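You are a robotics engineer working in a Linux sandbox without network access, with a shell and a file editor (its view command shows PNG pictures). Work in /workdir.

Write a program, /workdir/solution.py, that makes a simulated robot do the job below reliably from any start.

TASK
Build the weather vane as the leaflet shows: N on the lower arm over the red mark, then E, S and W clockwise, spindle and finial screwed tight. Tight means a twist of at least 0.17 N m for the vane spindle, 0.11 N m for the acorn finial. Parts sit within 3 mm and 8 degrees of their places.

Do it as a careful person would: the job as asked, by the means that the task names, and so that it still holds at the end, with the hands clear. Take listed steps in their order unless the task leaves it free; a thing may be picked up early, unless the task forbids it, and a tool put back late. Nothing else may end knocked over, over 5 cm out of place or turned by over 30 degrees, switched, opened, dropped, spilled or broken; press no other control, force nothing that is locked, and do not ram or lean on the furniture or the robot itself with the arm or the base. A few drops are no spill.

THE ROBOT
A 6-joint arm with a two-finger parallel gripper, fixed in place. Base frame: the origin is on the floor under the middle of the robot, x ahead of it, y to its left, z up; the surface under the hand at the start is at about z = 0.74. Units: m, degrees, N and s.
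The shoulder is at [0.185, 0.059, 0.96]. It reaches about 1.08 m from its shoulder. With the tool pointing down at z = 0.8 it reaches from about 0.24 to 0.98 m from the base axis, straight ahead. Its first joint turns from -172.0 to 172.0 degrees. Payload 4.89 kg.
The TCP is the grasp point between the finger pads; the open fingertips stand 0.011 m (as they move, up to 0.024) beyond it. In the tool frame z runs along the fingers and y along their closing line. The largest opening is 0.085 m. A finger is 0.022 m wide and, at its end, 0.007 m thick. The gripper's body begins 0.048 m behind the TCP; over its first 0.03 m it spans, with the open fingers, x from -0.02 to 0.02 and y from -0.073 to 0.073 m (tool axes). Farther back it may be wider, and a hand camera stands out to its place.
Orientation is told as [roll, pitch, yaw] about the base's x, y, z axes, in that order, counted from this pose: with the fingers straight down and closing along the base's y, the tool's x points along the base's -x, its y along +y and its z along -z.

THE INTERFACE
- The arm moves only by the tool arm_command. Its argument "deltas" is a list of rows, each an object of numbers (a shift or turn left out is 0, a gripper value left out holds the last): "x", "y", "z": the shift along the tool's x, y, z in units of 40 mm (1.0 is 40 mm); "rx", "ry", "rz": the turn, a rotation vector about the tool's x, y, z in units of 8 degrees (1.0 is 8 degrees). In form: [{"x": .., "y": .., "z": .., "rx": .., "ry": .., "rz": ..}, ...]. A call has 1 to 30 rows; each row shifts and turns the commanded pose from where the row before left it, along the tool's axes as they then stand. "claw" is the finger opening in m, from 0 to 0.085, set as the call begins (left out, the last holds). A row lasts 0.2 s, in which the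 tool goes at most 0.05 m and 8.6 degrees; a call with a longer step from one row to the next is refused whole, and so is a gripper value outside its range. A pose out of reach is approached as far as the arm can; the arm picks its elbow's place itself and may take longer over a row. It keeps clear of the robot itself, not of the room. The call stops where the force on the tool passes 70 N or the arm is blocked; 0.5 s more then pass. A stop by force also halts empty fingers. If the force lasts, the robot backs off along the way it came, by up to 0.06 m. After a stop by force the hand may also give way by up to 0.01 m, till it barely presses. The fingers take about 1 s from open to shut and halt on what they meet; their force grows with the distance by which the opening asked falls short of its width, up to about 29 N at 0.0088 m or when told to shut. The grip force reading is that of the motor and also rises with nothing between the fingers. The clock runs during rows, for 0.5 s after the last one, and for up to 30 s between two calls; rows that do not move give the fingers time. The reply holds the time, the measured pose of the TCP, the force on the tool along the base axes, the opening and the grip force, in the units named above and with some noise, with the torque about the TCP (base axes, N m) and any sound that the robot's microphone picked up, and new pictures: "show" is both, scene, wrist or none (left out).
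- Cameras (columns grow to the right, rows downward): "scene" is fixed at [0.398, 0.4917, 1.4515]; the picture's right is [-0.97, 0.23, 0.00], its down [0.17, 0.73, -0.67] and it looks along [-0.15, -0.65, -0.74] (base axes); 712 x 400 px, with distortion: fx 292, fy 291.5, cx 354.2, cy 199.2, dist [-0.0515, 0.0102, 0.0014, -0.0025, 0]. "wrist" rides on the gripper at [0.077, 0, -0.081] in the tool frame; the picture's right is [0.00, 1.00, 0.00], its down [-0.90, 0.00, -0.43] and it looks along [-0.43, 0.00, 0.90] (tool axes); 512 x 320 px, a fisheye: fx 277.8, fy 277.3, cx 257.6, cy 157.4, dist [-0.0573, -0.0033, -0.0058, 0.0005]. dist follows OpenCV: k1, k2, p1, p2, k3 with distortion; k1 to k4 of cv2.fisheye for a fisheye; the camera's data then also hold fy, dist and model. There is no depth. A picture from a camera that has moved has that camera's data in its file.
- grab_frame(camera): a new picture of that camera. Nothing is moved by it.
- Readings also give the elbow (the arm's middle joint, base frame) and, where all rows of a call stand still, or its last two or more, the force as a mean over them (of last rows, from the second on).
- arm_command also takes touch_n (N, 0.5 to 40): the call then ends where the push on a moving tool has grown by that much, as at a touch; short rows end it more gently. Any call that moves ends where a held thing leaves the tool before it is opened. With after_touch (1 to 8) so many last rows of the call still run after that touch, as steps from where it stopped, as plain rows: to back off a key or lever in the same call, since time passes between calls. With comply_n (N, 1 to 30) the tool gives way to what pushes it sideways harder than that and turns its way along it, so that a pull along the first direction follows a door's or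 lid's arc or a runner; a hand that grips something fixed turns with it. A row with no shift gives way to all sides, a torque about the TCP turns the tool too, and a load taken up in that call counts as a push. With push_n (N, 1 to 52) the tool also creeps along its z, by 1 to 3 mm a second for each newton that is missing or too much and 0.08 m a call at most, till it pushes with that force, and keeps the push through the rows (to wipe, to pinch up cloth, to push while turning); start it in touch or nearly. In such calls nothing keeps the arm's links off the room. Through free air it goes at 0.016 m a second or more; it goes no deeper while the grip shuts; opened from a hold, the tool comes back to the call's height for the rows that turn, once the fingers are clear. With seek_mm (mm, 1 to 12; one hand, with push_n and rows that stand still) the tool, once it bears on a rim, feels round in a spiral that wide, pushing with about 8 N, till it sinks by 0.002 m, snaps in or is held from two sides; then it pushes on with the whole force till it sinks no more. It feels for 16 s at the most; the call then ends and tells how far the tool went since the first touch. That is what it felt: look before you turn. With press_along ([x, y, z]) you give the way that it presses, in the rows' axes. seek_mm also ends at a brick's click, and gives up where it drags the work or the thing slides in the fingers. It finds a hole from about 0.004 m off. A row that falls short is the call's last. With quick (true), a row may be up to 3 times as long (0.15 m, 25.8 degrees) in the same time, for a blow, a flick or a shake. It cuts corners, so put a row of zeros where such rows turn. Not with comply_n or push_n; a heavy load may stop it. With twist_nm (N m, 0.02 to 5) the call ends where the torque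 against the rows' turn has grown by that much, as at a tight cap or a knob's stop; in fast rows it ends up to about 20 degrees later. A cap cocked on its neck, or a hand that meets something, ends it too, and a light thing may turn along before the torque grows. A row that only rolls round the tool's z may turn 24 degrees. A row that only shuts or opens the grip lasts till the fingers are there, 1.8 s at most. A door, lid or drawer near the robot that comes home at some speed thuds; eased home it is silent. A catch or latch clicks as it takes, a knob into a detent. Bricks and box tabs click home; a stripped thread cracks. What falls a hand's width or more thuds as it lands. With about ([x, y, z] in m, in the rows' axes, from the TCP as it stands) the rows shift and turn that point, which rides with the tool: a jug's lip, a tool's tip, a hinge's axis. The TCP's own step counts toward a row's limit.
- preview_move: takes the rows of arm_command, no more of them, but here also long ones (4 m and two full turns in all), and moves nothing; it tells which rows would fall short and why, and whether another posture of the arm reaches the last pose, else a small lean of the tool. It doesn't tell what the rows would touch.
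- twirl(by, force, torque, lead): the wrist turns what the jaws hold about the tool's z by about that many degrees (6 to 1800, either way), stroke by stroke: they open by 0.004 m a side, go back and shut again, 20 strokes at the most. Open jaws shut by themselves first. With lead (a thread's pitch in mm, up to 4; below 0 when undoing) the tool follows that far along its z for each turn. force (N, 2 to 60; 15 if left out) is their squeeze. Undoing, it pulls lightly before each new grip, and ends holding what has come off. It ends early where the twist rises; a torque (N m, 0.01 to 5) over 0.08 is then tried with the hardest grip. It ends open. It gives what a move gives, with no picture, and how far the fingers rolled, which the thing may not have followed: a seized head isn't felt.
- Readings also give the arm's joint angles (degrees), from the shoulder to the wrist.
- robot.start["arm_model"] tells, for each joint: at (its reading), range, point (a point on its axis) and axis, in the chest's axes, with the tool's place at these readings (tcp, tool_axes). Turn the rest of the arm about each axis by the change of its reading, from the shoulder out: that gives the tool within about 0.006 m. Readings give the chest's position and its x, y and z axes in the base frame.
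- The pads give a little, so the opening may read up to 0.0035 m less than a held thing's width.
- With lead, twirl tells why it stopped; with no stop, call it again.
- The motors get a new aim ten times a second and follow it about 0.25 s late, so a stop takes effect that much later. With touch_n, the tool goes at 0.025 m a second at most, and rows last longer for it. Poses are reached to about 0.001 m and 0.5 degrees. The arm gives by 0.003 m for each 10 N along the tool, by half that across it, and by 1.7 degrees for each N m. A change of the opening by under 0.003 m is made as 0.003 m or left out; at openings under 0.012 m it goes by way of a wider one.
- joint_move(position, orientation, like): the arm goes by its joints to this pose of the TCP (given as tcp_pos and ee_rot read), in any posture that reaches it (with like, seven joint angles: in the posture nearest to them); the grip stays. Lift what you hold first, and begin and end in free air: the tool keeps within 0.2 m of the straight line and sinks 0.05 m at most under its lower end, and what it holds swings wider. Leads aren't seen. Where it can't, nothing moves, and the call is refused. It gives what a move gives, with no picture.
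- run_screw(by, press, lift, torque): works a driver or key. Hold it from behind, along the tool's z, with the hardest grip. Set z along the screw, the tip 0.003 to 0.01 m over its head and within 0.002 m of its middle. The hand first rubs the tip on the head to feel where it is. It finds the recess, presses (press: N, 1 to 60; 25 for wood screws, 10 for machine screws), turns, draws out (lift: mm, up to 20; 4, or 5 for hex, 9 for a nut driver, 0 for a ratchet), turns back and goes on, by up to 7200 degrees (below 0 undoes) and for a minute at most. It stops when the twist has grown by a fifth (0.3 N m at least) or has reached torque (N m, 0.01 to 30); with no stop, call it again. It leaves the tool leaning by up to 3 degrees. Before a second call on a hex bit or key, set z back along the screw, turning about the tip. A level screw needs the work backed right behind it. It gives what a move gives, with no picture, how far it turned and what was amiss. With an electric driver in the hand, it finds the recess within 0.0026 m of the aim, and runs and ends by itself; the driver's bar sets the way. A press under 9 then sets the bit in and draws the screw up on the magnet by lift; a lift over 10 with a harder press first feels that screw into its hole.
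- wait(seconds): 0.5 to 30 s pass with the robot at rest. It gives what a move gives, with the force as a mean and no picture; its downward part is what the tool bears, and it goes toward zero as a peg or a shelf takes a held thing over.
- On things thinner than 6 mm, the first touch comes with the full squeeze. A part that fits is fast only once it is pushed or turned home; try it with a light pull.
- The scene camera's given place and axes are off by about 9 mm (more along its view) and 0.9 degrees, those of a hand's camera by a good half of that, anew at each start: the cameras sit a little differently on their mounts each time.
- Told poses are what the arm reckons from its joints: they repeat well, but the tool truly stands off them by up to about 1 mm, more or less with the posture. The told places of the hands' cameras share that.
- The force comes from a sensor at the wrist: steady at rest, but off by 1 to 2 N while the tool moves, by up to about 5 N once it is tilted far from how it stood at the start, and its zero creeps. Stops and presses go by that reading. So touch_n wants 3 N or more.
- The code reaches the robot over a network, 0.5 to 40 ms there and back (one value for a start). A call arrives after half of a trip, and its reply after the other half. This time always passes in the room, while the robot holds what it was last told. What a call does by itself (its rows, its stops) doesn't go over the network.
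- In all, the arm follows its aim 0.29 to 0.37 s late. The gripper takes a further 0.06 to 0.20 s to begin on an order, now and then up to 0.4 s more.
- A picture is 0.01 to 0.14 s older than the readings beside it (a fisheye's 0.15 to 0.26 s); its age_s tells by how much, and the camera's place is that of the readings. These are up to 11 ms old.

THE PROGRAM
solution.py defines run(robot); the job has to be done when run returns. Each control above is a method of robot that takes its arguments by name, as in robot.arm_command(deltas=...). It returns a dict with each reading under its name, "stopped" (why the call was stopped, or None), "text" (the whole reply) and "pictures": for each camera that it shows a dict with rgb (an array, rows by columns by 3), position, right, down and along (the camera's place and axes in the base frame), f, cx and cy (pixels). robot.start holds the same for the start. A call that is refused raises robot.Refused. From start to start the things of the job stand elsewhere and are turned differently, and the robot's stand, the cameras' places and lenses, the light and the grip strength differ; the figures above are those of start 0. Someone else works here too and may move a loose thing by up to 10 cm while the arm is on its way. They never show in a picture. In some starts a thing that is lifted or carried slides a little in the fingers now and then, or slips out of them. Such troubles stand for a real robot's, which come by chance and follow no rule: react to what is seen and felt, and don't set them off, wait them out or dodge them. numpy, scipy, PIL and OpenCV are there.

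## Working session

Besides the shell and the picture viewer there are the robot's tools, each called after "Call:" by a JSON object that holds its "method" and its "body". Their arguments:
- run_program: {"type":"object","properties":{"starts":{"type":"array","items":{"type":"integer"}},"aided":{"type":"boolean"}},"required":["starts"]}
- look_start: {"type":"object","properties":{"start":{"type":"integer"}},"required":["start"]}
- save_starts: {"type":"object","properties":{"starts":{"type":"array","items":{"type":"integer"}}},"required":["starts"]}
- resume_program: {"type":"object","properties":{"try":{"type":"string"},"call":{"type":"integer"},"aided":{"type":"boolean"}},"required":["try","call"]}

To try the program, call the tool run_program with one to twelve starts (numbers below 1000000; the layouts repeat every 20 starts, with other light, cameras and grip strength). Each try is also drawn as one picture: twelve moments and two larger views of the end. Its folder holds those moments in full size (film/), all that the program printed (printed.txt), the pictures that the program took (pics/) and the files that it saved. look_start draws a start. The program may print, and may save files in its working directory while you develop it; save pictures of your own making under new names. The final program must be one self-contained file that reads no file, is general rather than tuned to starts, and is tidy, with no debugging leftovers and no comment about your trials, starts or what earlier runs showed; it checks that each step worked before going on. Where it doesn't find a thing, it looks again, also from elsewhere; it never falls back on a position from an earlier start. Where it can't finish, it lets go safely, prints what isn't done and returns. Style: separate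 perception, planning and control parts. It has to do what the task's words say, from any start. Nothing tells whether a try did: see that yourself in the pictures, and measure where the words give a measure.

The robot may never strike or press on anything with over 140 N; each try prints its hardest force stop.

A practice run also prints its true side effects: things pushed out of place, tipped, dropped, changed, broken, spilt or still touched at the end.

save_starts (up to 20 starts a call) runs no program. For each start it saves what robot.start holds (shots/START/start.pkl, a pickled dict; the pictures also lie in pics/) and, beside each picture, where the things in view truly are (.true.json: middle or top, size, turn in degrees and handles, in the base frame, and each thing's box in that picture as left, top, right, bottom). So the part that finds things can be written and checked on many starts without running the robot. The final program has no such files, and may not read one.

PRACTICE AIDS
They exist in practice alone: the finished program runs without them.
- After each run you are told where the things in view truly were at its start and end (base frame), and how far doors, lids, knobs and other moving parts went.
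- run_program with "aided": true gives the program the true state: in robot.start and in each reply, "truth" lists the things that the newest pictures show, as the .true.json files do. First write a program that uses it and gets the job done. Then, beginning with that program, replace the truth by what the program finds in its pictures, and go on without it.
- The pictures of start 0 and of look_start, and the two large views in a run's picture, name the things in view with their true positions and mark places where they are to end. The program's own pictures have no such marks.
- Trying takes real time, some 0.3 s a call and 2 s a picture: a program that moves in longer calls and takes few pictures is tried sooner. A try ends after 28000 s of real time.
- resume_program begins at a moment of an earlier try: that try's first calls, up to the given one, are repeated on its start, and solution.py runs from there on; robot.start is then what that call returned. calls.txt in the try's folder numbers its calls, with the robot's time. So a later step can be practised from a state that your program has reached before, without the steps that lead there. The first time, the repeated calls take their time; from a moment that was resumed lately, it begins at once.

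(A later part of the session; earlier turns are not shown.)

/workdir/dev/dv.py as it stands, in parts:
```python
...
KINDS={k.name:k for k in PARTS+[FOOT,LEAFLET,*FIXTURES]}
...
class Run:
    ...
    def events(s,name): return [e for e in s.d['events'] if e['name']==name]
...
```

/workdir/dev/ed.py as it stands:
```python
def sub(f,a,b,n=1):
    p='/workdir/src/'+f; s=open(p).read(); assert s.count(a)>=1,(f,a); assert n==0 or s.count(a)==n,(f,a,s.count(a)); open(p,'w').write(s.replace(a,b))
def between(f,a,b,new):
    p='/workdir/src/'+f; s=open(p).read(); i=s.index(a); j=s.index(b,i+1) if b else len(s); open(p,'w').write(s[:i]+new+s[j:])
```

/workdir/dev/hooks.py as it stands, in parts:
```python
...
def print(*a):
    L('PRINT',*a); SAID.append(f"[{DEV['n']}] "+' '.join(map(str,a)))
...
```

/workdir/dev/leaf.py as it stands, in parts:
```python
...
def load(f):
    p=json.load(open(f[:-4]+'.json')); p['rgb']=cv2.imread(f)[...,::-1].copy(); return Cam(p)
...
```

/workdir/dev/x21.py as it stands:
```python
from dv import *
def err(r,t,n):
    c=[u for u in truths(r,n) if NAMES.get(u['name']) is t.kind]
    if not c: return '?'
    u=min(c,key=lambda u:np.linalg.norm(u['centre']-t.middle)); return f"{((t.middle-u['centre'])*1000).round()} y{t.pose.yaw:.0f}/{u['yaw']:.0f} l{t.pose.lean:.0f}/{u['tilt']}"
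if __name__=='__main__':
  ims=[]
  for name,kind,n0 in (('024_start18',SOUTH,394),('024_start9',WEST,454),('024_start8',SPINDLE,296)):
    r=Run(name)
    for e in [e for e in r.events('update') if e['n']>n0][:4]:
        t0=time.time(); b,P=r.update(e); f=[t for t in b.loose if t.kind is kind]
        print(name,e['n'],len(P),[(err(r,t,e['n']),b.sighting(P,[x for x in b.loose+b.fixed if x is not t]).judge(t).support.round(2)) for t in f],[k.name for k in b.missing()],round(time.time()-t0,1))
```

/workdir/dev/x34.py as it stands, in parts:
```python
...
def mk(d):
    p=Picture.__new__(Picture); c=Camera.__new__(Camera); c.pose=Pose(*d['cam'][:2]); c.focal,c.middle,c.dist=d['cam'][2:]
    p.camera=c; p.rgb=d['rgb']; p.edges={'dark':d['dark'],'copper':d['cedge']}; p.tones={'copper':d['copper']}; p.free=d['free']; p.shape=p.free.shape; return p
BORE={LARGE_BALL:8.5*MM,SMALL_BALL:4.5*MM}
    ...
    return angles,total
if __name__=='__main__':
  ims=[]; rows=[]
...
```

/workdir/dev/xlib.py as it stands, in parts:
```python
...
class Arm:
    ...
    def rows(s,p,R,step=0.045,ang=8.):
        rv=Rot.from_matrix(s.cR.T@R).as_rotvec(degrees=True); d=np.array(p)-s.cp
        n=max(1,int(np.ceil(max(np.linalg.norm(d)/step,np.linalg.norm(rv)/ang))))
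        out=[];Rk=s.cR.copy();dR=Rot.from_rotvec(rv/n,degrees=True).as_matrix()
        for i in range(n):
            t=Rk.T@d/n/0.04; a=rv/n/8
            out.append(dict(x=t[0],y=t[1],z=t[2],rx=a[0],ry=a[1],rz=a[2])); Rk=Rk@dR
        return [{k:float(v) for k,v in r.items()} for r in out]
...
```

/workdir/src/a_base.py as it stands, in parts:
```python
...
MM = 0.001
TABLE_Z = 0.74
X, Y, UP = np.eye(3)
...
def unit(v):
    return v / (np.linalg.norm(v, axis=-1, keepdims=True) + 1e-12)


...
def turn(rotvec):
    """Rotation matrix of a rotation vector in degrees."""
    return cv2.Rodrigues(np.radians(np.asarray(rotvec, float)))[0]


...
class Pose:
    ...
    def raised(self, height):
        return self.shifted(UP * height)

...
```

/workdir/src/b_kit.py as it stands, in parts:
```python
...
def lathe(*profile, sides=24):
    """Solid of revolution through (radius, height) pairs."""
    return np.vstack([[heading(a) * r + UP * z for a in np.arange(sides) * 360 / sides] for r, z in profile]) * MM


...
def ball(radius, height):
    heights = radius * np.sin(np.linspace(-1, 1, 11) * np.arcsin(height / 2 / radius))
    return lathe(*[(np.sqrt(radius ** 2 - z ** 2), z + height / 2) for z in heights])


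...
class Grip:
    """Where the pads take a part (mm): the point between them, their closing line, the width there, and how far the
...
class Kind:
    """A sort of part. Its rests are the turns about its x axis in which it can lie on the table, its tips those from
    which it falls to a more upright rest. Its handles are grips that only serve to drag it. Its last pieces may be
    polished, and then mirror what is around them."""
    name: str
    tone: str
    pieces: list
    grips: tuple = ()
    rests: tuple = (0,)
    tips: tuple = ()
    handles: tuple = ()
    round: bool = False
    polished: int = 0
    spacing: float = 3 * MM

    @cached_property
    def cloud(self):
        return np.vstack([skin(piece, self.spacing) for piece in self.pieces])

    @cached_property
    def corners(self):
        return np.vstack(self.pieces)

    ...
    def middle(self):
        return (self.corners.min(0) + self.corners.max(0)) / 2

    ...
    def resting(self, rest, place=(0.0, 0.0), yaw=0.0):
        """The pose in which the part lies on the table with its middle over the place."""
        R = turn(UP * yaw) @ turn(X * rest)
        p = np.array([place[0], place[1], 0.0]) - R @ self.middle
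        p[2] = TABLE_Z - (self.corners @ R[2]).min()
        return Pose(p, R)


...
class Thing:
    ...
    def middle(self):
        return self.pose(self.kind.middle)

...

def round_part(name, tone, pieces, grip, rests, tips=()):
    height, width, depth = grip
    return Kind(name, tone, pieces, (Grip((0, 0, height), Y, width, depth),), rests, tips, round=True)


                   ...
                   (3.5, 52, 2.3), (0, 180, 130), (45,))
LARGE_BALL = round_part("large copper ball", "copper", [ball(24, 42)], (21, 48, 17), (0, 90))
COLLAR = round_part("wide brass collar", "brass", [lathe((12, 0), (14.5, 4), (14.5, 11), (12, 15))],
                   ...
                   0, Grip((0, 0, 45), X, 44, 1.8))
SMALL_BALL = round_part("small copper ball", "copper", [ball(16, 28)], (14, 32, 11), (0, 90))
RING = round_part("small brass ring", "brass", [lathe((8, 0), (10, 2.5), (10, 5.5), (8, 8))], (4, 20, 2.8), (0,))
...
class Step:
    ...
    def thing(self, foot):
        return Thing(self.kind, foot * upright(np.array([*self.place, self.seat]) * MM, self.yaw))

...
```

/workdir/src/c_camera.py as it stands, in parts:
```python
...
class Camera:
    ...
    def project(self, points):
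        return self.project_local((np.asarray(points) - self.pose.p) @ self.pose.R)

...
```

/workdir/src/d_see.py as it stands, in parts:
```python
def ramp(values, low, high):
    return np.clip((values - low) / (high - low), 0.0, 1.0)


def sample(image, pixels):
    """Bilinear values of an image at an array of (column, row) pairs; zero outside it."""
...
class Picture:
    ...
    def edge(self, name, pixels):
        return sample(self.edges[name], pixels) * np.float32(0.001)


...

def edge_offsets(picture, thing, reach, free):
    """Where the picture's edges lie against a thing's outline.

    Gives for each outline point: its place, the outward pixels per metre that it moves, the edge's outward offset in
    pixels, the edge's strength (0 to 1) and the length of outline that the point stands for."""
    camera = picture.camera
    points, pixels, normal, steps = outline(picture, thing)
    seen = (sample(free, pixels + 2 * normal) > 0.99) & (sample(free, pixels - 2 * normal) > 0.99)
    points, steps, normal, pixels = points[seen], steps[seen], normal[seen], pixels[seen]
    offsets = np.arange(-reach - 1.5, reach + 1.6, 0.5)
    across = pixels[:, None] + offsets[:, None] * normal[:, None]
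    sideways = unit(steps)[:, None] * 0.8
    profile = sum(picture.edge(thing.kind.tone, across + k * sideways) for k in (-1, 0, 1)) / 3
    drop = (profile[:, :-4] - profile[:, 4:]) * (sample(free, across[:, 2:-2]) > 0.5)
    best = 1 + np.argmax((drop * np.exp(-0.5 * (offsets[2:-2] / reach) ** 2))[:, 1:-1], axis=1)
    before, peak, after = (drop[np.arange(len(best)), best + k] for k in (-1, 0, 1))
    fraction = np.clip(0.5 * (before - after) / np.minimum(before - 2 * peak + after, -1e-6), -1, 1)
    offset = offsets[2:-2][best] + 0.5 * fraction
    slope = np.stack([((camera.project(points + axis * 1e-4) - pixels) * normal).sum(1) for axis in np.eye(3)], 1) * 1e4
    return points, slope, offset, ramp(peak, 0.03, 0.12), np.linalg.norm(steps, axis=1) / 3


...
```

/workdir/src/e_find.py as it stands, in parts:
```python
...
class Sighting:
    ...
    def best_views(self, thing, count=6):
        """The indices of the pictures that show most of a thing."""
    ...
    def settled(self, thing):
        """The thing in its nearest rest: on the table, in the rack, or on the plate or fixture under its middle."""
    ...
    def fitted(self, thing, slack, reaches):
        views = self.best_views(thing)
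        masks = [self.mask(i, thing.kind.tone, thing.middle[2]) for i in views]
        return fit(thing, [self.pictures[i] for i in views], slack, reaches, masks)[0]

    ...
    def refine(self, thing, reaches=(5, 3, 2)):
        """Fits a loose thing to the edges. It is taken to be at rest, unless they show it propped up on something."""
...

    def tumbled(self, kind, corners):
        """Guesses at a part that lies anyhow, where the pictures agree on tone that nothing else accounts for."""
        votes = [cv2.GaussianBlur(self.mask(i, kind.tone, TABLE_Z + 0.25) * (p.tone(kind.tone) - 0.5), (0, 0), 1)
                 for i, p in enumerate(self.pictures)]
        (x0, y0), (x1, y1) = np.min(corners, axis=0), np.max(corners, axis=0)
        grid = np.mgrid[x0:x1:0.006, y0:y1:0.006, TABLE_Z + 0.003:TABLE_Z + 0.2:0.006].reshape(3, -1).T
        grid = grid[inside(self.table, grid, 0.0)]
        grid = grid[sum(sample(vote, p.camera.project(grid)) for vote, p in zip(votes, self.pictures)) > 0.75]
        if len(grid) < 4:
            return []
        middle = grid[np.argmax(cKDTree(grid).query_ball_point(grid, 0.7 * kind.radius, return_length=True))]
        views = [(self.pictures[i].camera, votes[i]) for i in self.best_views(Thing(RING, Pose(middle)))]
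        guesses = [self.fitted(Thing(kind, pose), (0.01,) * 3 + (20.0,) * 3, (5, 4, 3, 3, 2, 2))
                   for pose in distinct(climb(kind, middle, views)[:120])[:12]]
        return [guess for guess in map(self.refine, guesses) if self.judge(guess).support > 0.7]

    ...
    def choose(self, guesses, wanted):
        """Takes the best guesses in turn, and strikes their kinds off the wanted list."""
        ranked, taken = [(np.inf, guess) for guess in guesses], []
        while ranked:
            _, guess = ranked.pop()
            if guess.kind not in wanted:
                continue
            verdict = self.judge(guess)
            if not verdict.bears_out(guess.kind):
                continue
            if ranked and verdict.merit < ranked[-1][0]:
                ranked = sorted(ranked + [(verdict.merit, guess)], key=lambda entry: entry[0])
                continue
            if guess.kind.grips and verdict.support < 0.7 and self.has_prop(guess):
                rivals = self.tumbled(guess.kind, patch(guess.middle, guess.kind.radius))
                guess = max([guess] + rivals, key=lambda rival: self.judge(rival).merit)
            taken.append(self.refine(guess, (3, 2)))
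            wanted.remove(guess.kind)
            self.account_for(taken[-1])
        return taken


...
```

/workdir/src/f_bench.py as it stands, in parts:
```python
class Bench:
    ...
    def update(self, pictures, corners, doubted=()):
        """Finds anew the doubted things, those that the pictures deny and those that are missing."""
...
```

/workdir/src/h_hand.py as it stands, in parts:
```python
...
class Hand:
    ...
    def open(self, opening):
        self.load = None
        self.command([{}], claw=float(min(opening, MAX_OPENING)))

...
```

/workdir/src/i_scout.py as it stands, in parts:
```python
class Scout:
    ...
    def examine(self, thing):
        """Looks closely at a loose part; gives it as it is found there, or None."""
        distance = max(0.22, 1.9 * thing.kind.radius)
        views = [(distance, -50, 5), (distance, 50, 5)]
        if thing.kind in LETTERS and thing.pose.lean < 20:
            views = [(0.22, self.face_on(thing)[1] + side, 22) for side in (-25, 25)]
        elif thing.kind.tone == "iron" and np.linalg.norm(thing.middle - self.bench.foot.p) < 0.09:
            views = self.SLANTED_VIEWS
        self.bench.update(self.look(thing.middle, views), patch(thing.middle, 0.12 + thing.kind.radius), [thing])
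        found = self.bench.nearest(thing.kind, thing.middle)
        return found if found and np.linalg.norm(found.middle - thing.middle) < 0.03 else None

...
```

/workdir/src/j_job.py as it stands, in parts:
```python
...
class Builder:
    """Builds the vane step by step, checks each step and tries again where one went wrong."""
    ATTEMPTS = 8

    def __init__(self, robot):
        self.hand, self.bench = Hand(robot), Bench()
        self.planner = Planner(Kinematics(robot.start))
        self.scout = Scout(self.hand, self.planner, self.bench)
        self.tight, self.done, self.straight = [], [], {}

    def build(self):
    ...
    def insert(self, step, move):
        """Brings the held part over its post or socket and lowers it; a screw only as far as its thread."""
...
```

View /workdir/pics/a.png

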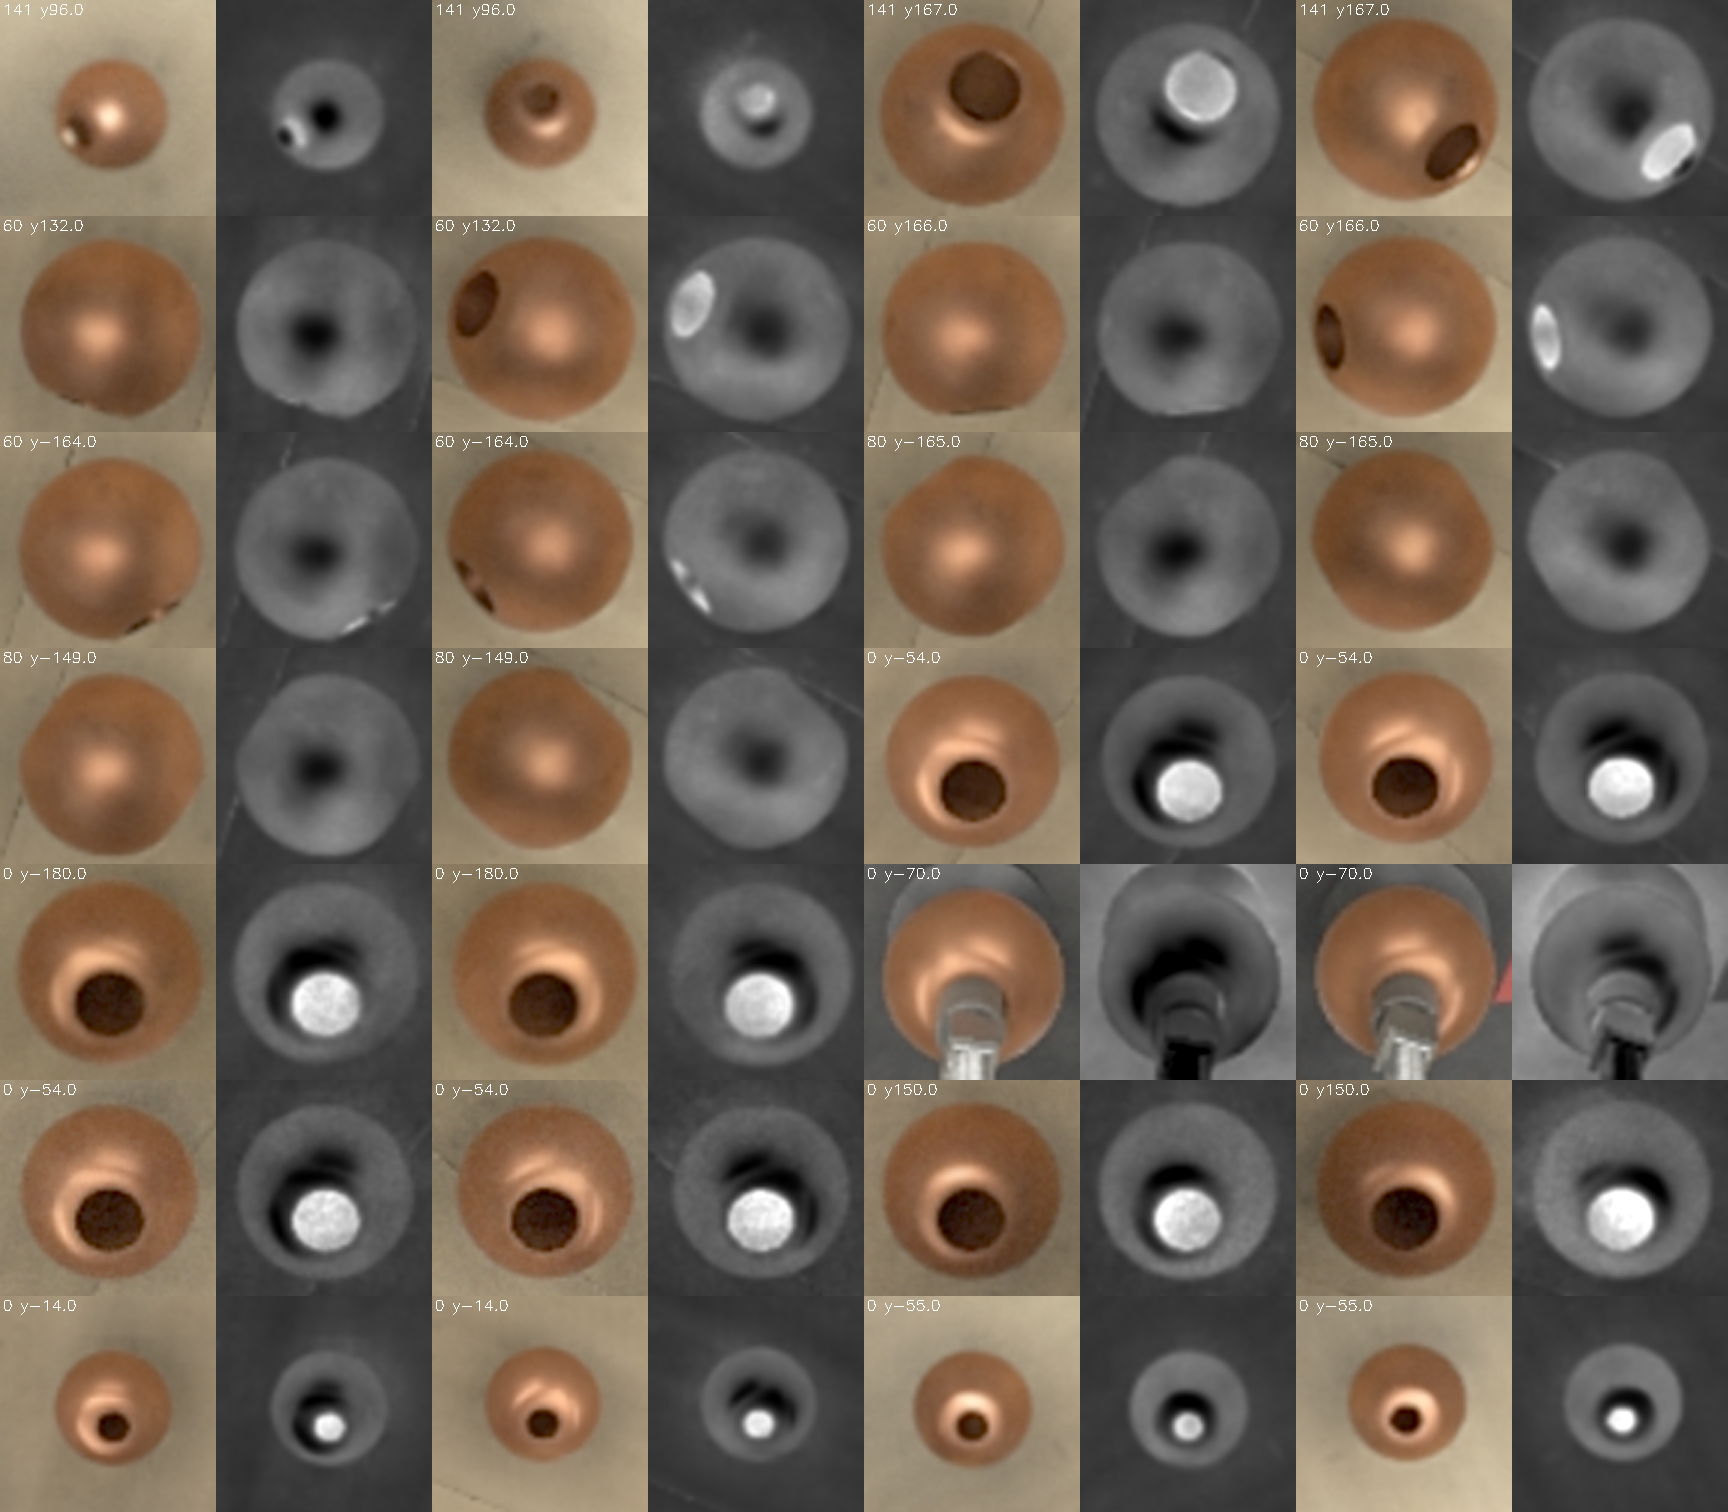

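```bash
cd /workdir/dev && cat > x36.py <<'EOF'
from x34 import *
def bore_scores(kind,middle,P,bore):
    angles=[(0,0)]+[(t,y) for t in range(6,91,6) for y in np.arange(0,360,6/np.sin(np.radians(t)))]
    turns=np.array([turn(UP*y)@turn(X*t) for t,y in angles])
    ring=lathe((0.4*bore/MM,0),(0.8*bore/MM,0),sides=12)
    total=np.zeros(len(angles))
    for p in P:
        shade=np.percentile(p.edge('dark',p.camera.project(middle+0.8*(kind.cloud-kind.middle))),60)
        for end in (1,-1):
            mouth=middle+end*turns[:,:,2]*kind.middle[2]
            facing=(unit(p.camera.pose.p-mouth)*turns[:,:,2]).sum(1)*end
            pixels=p.camera.project(mouth[:,None]+ring@turns.transpose(0,2,1))
            total+=((ramp(p.edge('dark',pixels)-shade,0.02,0.12)-0.4)*sample(p.free,pixels)).mean(1)*ramp(facing,0.05,0.4)
    return angles,total
if __name__=='__main__':
  ims=[]; rows=[]; rng=np.random.default_rng(0)
  for d in D:
    c=d['c']; kind=KINDS[c[2]]; P=[mk(x) for x in d['P']]
    t0=time.time()
    angles,s=bore_scores(kind,np.array(c[5])+rng.normal(0,0.0007,3),P,BORE[kind]); i=np.argmax(s)
    rows.append((c[0],c[1],c[2][0],c[3],c[4],angles[i][0],round(angles[i][1]),round(s[i],3),round(s[0],3)))
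    if c[3] not in (0,180) or angles[i][0]>12 or s[i]<0.3: print(rows[-1],round(time.time()-t0,2))
  up=np.array([r[7:] for r in rows if r[3] in(0,180) and r[2]=='l']); print(np.percentile(up,[0,10,50,90],axis=0))
  up=np.array([r[7:] for r in rows if r[3] in(0,180) and r[2]=='s']); print(np.percentile(up,[0,10,50,90],axis=0))
  print(Counter(r[5] for r in rows if r[3] in (0,180)))
EOF
export OMP_NUM_THREADS=1; time python3 x36.py
```

```text
('024_start1', 120, 'l', 0, -70.0, 78, 251, np.float64(0.444), np.float64(-0.8)) 0.01
('024_start1', 132, 'l', 0, -70.0, 84, 193, np.float64(0.405), np.float64(-0.719)) 0.01
('024_start1', 144, 'l', 0, -70.0, 84, 199, np.float64(0.354), np.float64(-0.773)) 0.01
('024_start1', 156, 'l', 0, -70.0, 84, 175, np.float64(0.263), np.float64(-0.737)) 0.02
('024_start1', 168, 'l', 0, -70.0, 84, 175, np.float64(0.399), np.float64(-0.759)) 0.01
('024_start1', 180, 'l', 0, -70.0, 78, 153, np.float64(0.462), np.float64(-0.734)) 0.01
('024_start1', 192, 'l', 0, -70.0, 78, 153, np.float64(0.406), np.float64(-0.757)) 0.01
('024_start9', 160, 's', 141, 96.0, 30, 252, np.float64(0.882), np.float64(-0.72)) 0.02
('027_start50', 124, 'l', 141, 167.0, 30, 144, np.float64(1.092), np.float64(-0.448)) 0.01
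('027_start50', 138, 'l', 60, 132.0, 60, 305, np.float64(0.576), np.float64(-0.662)) 0.01
('027_start50', 175, 'l', 60, 166.0, 60, 339, np.float64(0.604), np.float64(-0.557)) 0.01
('027_start50', 211, 'l', 60, -164.0, 42, 350, np.float64(0.114), np.float64(-0.61)) 0.01
('027_start50', 231, 'l', 80, -165.0, 42, 350, np.float64(0.272), np.float64(-0.564)) 0.01
('027_start50', 273, 'l', 80, -149.0, 42, 350, np.float64(0.116), np.float64(-0.601)) 0.01
[[ 0.26 -0.8 ]
 [ 0.46 -0.72]
 [ 1.2   1.1 ]
 [ 1.2   1.2 ]]
[[0.68 0.19]
 [0.73 0.57]
 [1.   0.76]
 [1.19 0.96]]
Counter({6: 63, 0: 29, 12: 8, 84: 4, 78: 3})
real	0m2.272s
user	0m2.048s
sys	0m0.215s
```

```bash
cd /workdir/dev && cat > x36.py <<'EOF'
from x34 import *
def bore_scores(kind,middle,P,bore):
    angles=[(0,0)]+[(t,y) for t in range(6,91,6) for y in np.arange(0,360,6/np.sin(np.radians(t)))]
    turns=np.array([turn(UP*y)@turn(X*t) for t,y in angles])
    rings=np.array([lathe((k*bore/MM,0),sides=16) for k in (0.75,1.35)])
    total=np.zeros(len(angles))
    for p in P:
        shade=np.percentile(p.edge('dark',p.camera.project(middle+0.8*(kind.cloud-kind.middle))),60)
        for end in (1,-1):
            mouth=middle+end*turns[:,:,2]*kind.middle[2]
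            facing=(unit(p.camera.pose.p-mouth)*turns[:,:,2]).sum(1)*end
            pixels=p.camera.project(mouth[:,None]+rings[:,None]@turns.transpose(0,2,1))
            within,without=ramp(p.edge('dark',pixels)-shade,0.0,0.14)
            total+=((within-without-0.25)*sample(p.free,pixels[0])).mean(1)*ramp(facing,0.05,0.4)
    return angles,total
if __name__=='__main__':
  ims=[]; rows=[]; rng=np.random.default_rng(0)
  for d in D:
    c=d['c']; kind=KINDS[c[2]]; P=[mk(x) for x in d['P']]
    if c[0]=='024_start1' and c[1]<200: continue
    t0=time.time()
    angles,s=bore_scores(kind,np.array(c[5])+rng.normal(0,0.0005,3),P,BORE[kind]); i=np.argmax(s)
    rows.append((c[0],c[1],c[2][0],c[3],c[4],angles[i][0],round(angles[i][1]),round(s[i],3),round(s[0],3)))
    if c[3] not in (0,180) or angles[i][0]>12 or s[i]<0.3: print(rows[-1],round(time.time()-t0,2))
  up=np.array([r[7:] for r in rows if r[3] in(0,180) and r[2]=='l']); print(np.percentile(up,[0,10,50,90],axis=0))
  up=np.array([r[7:] for r in rows if r[3] in(0,180) and r[2]=='s']); print(np.percentile(up,[0,10,50,90],axis=0))
  print(Counter(r[5] for r in rows if r[3] in (0,180)))
EOF
export OMP_NUM_THREADS=1; time python3 x36.py
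```

```text
('024_start9', 160, 's', 141, 96.0, 36, 255, np.float64(0.936), np.float64(-0.954)) 0.02
('027_start50', 124, 'l', 141, 167.0, 36, 153, np.float64(1.227), np.float64(-0.63)) 0.02
('027_start50', 138, 'l', 60, 132.0, 60, 312, np.float64(0.731), np.float64(-0.596)) 0.02
('027_start50', 175, 'l', 60, 166.0, 60, 339, np.float64(0.72), np.float64(-0.477)) 0.02
('027_start50', 211, 'l', 60, -164.0, 60, 7, np.float64(0.159), np.float64(-0.536)) 0.02
('027_start50', 231, 'l', 80, -165.0, 30, 348, np.float64(0.215), np.float64(-0.468)) 0.02
('027_start50', 273, 'l', 80, -149.0, 72, 13, np.float64(0.0), np.float64(-0.441)) 0.02
[[1.2  0.86]
 [1.34 1.26]
 [1.44 1.41]
 [1.49 1.47]]
[[0.65 0.32]
 [0.92 0.47]
 [1.25 0.87]
 [1.49 1.32]]
Counter({6: 54, 0: 44, 12: 1})
real	0m2.277s
user	0m2.023s
sys	0m0.252s
```

```bash
cd /workdir && cat > /tmp/e2.py <<'EOF'
import sys; sys.path.insert(0,'dev')
from ed import *
sub('b_kit.py','''    polished, and then mirror what is around them."""''','''    polished, and then mirror what is around them. A ball may lie any way up, which only its bore (radius) shows."""''')
sub('b_kit.py','''    polished: int = 0
''','''    polished: int = 0
    bore: float = 0.0
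''')
sub('b_kit.py','''def round_part(name, tone, pieces, grip, rests, tips=()):
    height, width, depth = grip
    return Kind(name, tone, pieces, (Grip((0, 0, height), Y, width, depth),), rests, tips, round=True)
''','''def round_part(name, tone, pieces, grip, rests, tips=(), bore=0.0):
    height, width, depth = grip
    return Kind(name, tone, pieces, (Grip((0, 0, height), Y, width, depth),), rests, tips, round=True, bore=bore)
''')
sub('b_kit.py','(21, 48, 17), (0, 90))','(21, 48, 17), (0, 90), bore=8.5)')
sub('b_kit.py','(14, 32, 11), (0, 90))','(14, 32, 11), (0, 90), bore=4.5)')
sub('d_see.py','''def edge_offsets(''','''def aim_of_bore(ball, pictures, masks):
    """The turn about x and the yaw that put a ball's bore where the pictures show a dark mouth."""
    aims = [(0, 0)] + list(product(range(36, 91, 6), range(0, 360, 6)))
    turns = np.array([turn(UP * yaw) @ turn(X * tilt) for tilt, yaw in aims])
    rings = np.array([lathe((share * ball.kind.bore, 0), sides=16) for share in (0.75, 1.35)])
    scores = np.zeros(len(aims))
    for (picture, mask), axes in product(zip(pictures, masks), (turns[..., 2], -turns[..., 2])):
        camera, mouths = picture.camera, ball.middle + axes * ball.kind.middle[2]
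        shade = np.percentile(picture.edge("dark", camera.project(0.8 * ball.cloud + 0.2 * ball.middle)), 60)
        pixels = camera.project(mouths[:, None] + rings[:, None] @ turns.transpose(0, 2, 1))
        within, without = ramp(picture.edge("dark", pixels) - shade, 0.0, 0.14)
        facing = ramp((unit(camera.pose.p - mouths) * axes).sum(1), 0.05, 0.4)
        scores += ((within - without - 0.25) * sample(mask, pixels[0])).mean(1) * facing
    return aims[np.argmax(scores)]


def edge_offsets(''')
sub('e_find.py','''    def tumbled(self, kind, corners):''','''    def aimed(self, ball):
        """A ball as it lies by its bore."""
        views = self.best_views(ball)
        masks = [self.mask(i, ball.kind.tone, ball.middle[2]) for i in views]
        tilt, yaw = aim_of_bore(ball, [self.pictures[i] for i in views], masks)
        pose = ball.kind.resting(tilt, ball.middle, yaw).raised(self.settled(ball).bottom - TABLE_Z)
        return self.fitted(Thing(ball.kind, pose), (0.003, 0.003, 0, 0, 0, 0), (3, 2))

    def tumbled(self, kind, corners):''')
sub('e_find.py','''            taken.append(self.refine(guess, (3, 2)))
''','''            guess = self.refine(guess, (3, 2))
            taken.append(self.aimed(self.aimed(guess)) if guess.kind.bore else guess)
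''')
sub('i_scout.py','''            views = self.SLANTED_VIEWS
''','''            views = self.SLANTED_VIEWS
        elif thing.kind.bore and thing.pose.lean > 20:
            views += self.SLANTED_VIEWS
''')
EOF
python3 /tmp/e2.py; cd dev; cat > x37.py <<'EOF'
from x21 import *
import pickle
cases=pickle.load(open('balls.pkl','rb')); R={}
sel=[c for c in cases if c[3] not in (0,)]+[c for c in cases if c[3]==0][::4]
for c in sel:
    if c[0] not in R: R={c[0]:Run(c[0])}
    r=R[c[0]]; e=[e for e in r.events('update') if e['n']==c[1]][0]
    t0=time.time(); b,P=r.update(e); f=[t for t in b.loose if t.kind is KINDS[c[2]]]
    print(c[0],c[1],c[2][0],[err(r,t,e['n']) for t in f],round(time.time()-t0,1))
EOF
export OMP_NUM_THREADS=1; python3 x37.py
```

```text
024_start10 426 s ['[ 1. -0. -0.] y0/-73 l0/180'] 1.0
024_start8 117 l ['[-1. -0. -0.] y0/159 l0/180'] 0.3
024_start9 160 s ['[ 0. -1. -0.] y-108/96 l36/141'] 0.5
027_start50 124 l ['[-1. -0. -0.] y150/167 l36/141'] 0.3
027_start50 138 l ['[-0. -0.  1.] y-54/132 l60/60'] 0.3
027_start50 175 l ['[-1. -0.  1.] y-24/166 l60/60'] 0.3
027_start50 211 l ['[-1. -1.  1.] y-12/-164 l36/60'] 0.3
027_start50 231 l ['[-1. -0.  1.] y-12/-165 l36/80'] 0.2
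027_start50 273 l ['[-1. -0.  1.] y-24/-149 l42/80'] 0.3
027_start50 289 l ['[ 0. -1. -0.] y0/-24 l0/180'] 0.3
020_start1 99 l ['[-0. -0. -0.] y0/-54 l0/0'] 0.2
020_start3 98 l ['[ 1. -0. -0.] y0/103 l0/0'] 0.2
020_start7 94 l ['[-1. -0. -0.] y0/47 l0/0'] 0.2
020_start9 140 s ['[-0. -1. -0.] y0/73 l0/0'] 0.2
021_start13 98 l ['[-0.  1. -0.] y0/-29 l0/0'] 0.2
021_start16 161 s ['[ 1. -0.  0.] y0/-153 l0/0'] 0.2
021_start18 103 l ['[ 1. -0. -0.] y0/117 l0/0'] 0.3
023_start13 96 l ['[-0.  1. -0.] y0/-29 l0/0'] 0.2
023_start14 132 s ['[0. 0. 0.] y0/69 l0/0'] 0.2
023_start18 104 l ['[ 1. -0. -0.] y0/117 l0/0'] 0.2
023_start3 401 s ['[ 1.  0. -0.] y0/-49 l0/0'] 0.2
023_start5 92 l ['[0. 1. 0.] y0/-59 l0/0'] 0.2
024_start0 88 l ['[-0. -1. -0.] y0/-116 l0/0'] 0.7
024_start1 132 l ['[  2.  -4. -22.] y0/-70 l0/0'] 0.3
024_start1 180 l ['[  4.   0. -22.] y0/-70 l0/0'] 0.2
024_start10 405 s ['[ 1. -0. -0.] y0/-105 l0/0'] 0.2
024_start8 96 l ['[-1.  0. -0.] y0/57 l0/0'] 0.2
025_start0 149 s ['[-1. -1. -0.] y0/-55 l0/0'] 0.2
025_start21 419 s ['[-0.  0. -0.] y0/-14 l0/0'] 0.2
025_start28 90 l ['[-0. -1. -0.] y0/57 l0/0'] 0.2
025_start29 426 s ['[ 2. -0.  0.] y0/28 l0/0'] 0.2
025_start6 120 l ['[-0.  1. -0.] y0/50 l0/0'] 0.2
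027_start49 451 s ['[-1.  1. -0.] y0/25 l0/0'] 0.2
027_start51 406 s ['[ 1. -1. -0.] y0/60 l0/0'] 0.2
027_start56 184 s ['[ 0.  1. -0.] y0/-153 l0/0'] 0.2
027_start58 105 l ['[ 1.  1. -0.] y0/117 l0/0'] 0.2
```

```bash
cd /workdir && cat > /tmp/e3.py <<'EOF'
import sys; sys.path.insert(0,'dev')
from ed import *
sub('e_find.py','self.aimed(self.aimed(guess))','self.aimed(guess)')
sub('j_job.py','ATTEMPTS = 8','ATTEMPTS = 12')
EOF
python3 /tmp/e3.py; cat dev/inject.py build.sh; cd dev; export OMP_NUM_THREADS=1; python3 x37.py | head -12
```

```text
# ---- development only: my own drops, to practise the recovery ----
INJ=dict(rows=0,left=None,plan=None,step=None,load=None)
_complete=Builder.complete
def _c(self,step):
    INJ['step']=STEPS.index(step); return _complete(self,step)
Builder.complete=_c
_getattr=Rec.__getattr__
def _ga(s,name):
    f=_getattr(s,name)
    if name!='arm_command': return f
    def g(**k):
        if INJ['plan'] is None:
            rng=np.random.default_rng(int(abs(sum(s.start['tcp_pos']))*1e5)+int(s.start['pictures']['wrist']['rgb'].sum())%1000)
            INJ['plan']={int(i):int(rng.integers(4,42)) for i in rng.choice(16,DEV.get('drops',3),replace=False)}; L('DROPS',INJ['plan'])
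        h=DEV['b'].hand
        if h.load is not None and INJ['step'] in INJ['plan'] and 'push_n' not in k and 'show' not in k and 'about' not in k:
            n=len(k['deltas']); due=INJ['plan'][INJ['step']]
            if n>=due:
                del INJ['plan'][INJ['step']]
                o=f(**{**k,'deltas':k['deltas'][:max(due,1)]})
                L('INJECT DROP',h.load.kind.name,o['tcp_pos'])
                f(deltas=[{}],claw=min(0.085,o['width']+0.014)); return f(deltas=[{}],claw=0.0)
            INJ['plan'][INJ['step']]-=n
        return f(**k)
    return g
Rec.__getattr__=_ga
DEV['most']=16
#!/bin/bash
cd /workdir; cat src/[a-z]_*.py > solution.py; for f in "$@"; do cat dev/$f.py >> solution.py; done; python -c "import ast;ast.parse(open('solution.py').read())"; wc -l solution.py
024_start10 426 s ['[ 1. -0. -0.] y0/-73 l0/180'] 0.9
024_start8 117 l ['[-1. -0. -0.] y0/159 l0/180'] 0.3
024_start9 160 s ['[ 0. -1. -0.] y-108/96 l36/141'] 0.5
027_start50 124 l ['[-1. -0. -0.] y150/167 l36/141'] 0.2
027_start50 138 l ['[-0. -0.  1.] y-54/132 l60/60'] 0.3
027_start50 175 l ['[-1. -0.  1.] y-18/166 l60/60'] 0.3
027_start50 211 l ['[-1. -1.  1.] y-6/-164 l36/60'] 0.2
027_start50 231 l ['[-1. -0.  1.] y-18/-165 l36/80'] 0.2
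027_start50 273 l ['[-1. -0.  1.] y-12/-149 l36/80'] 0.3
027_start50 289 l ['[ 0. -1. -0.] y0/-24 l0/180'] 0.3
020_start1 99 l ['[-0. -0. -0.] y0/-54 l0/0'] 0.2
020_start3 98 l ['[ 1. -0. -0.] y0/103 l0/0'] 0.2
```

```bash
cd /workdir && sed -i "s/INJ\['plan'\]={int(i):int(rng.integers(4,42)) for i in rng.choice(16,DEV.get('drops',3),replace=False)}/INJ['plan']={int(i):int(rng.integers(4,42)) for i in [*DEV.get('must',()),*rng.choice(16,DEV.get('drops',3),replace=False)]}/" dev/inject.py && echo "DEV['must']=(1,11); DEV['drops']=1" > dev/balls.py && ./build.sh hooks inject balls
```

```text
2391 solution.py
```

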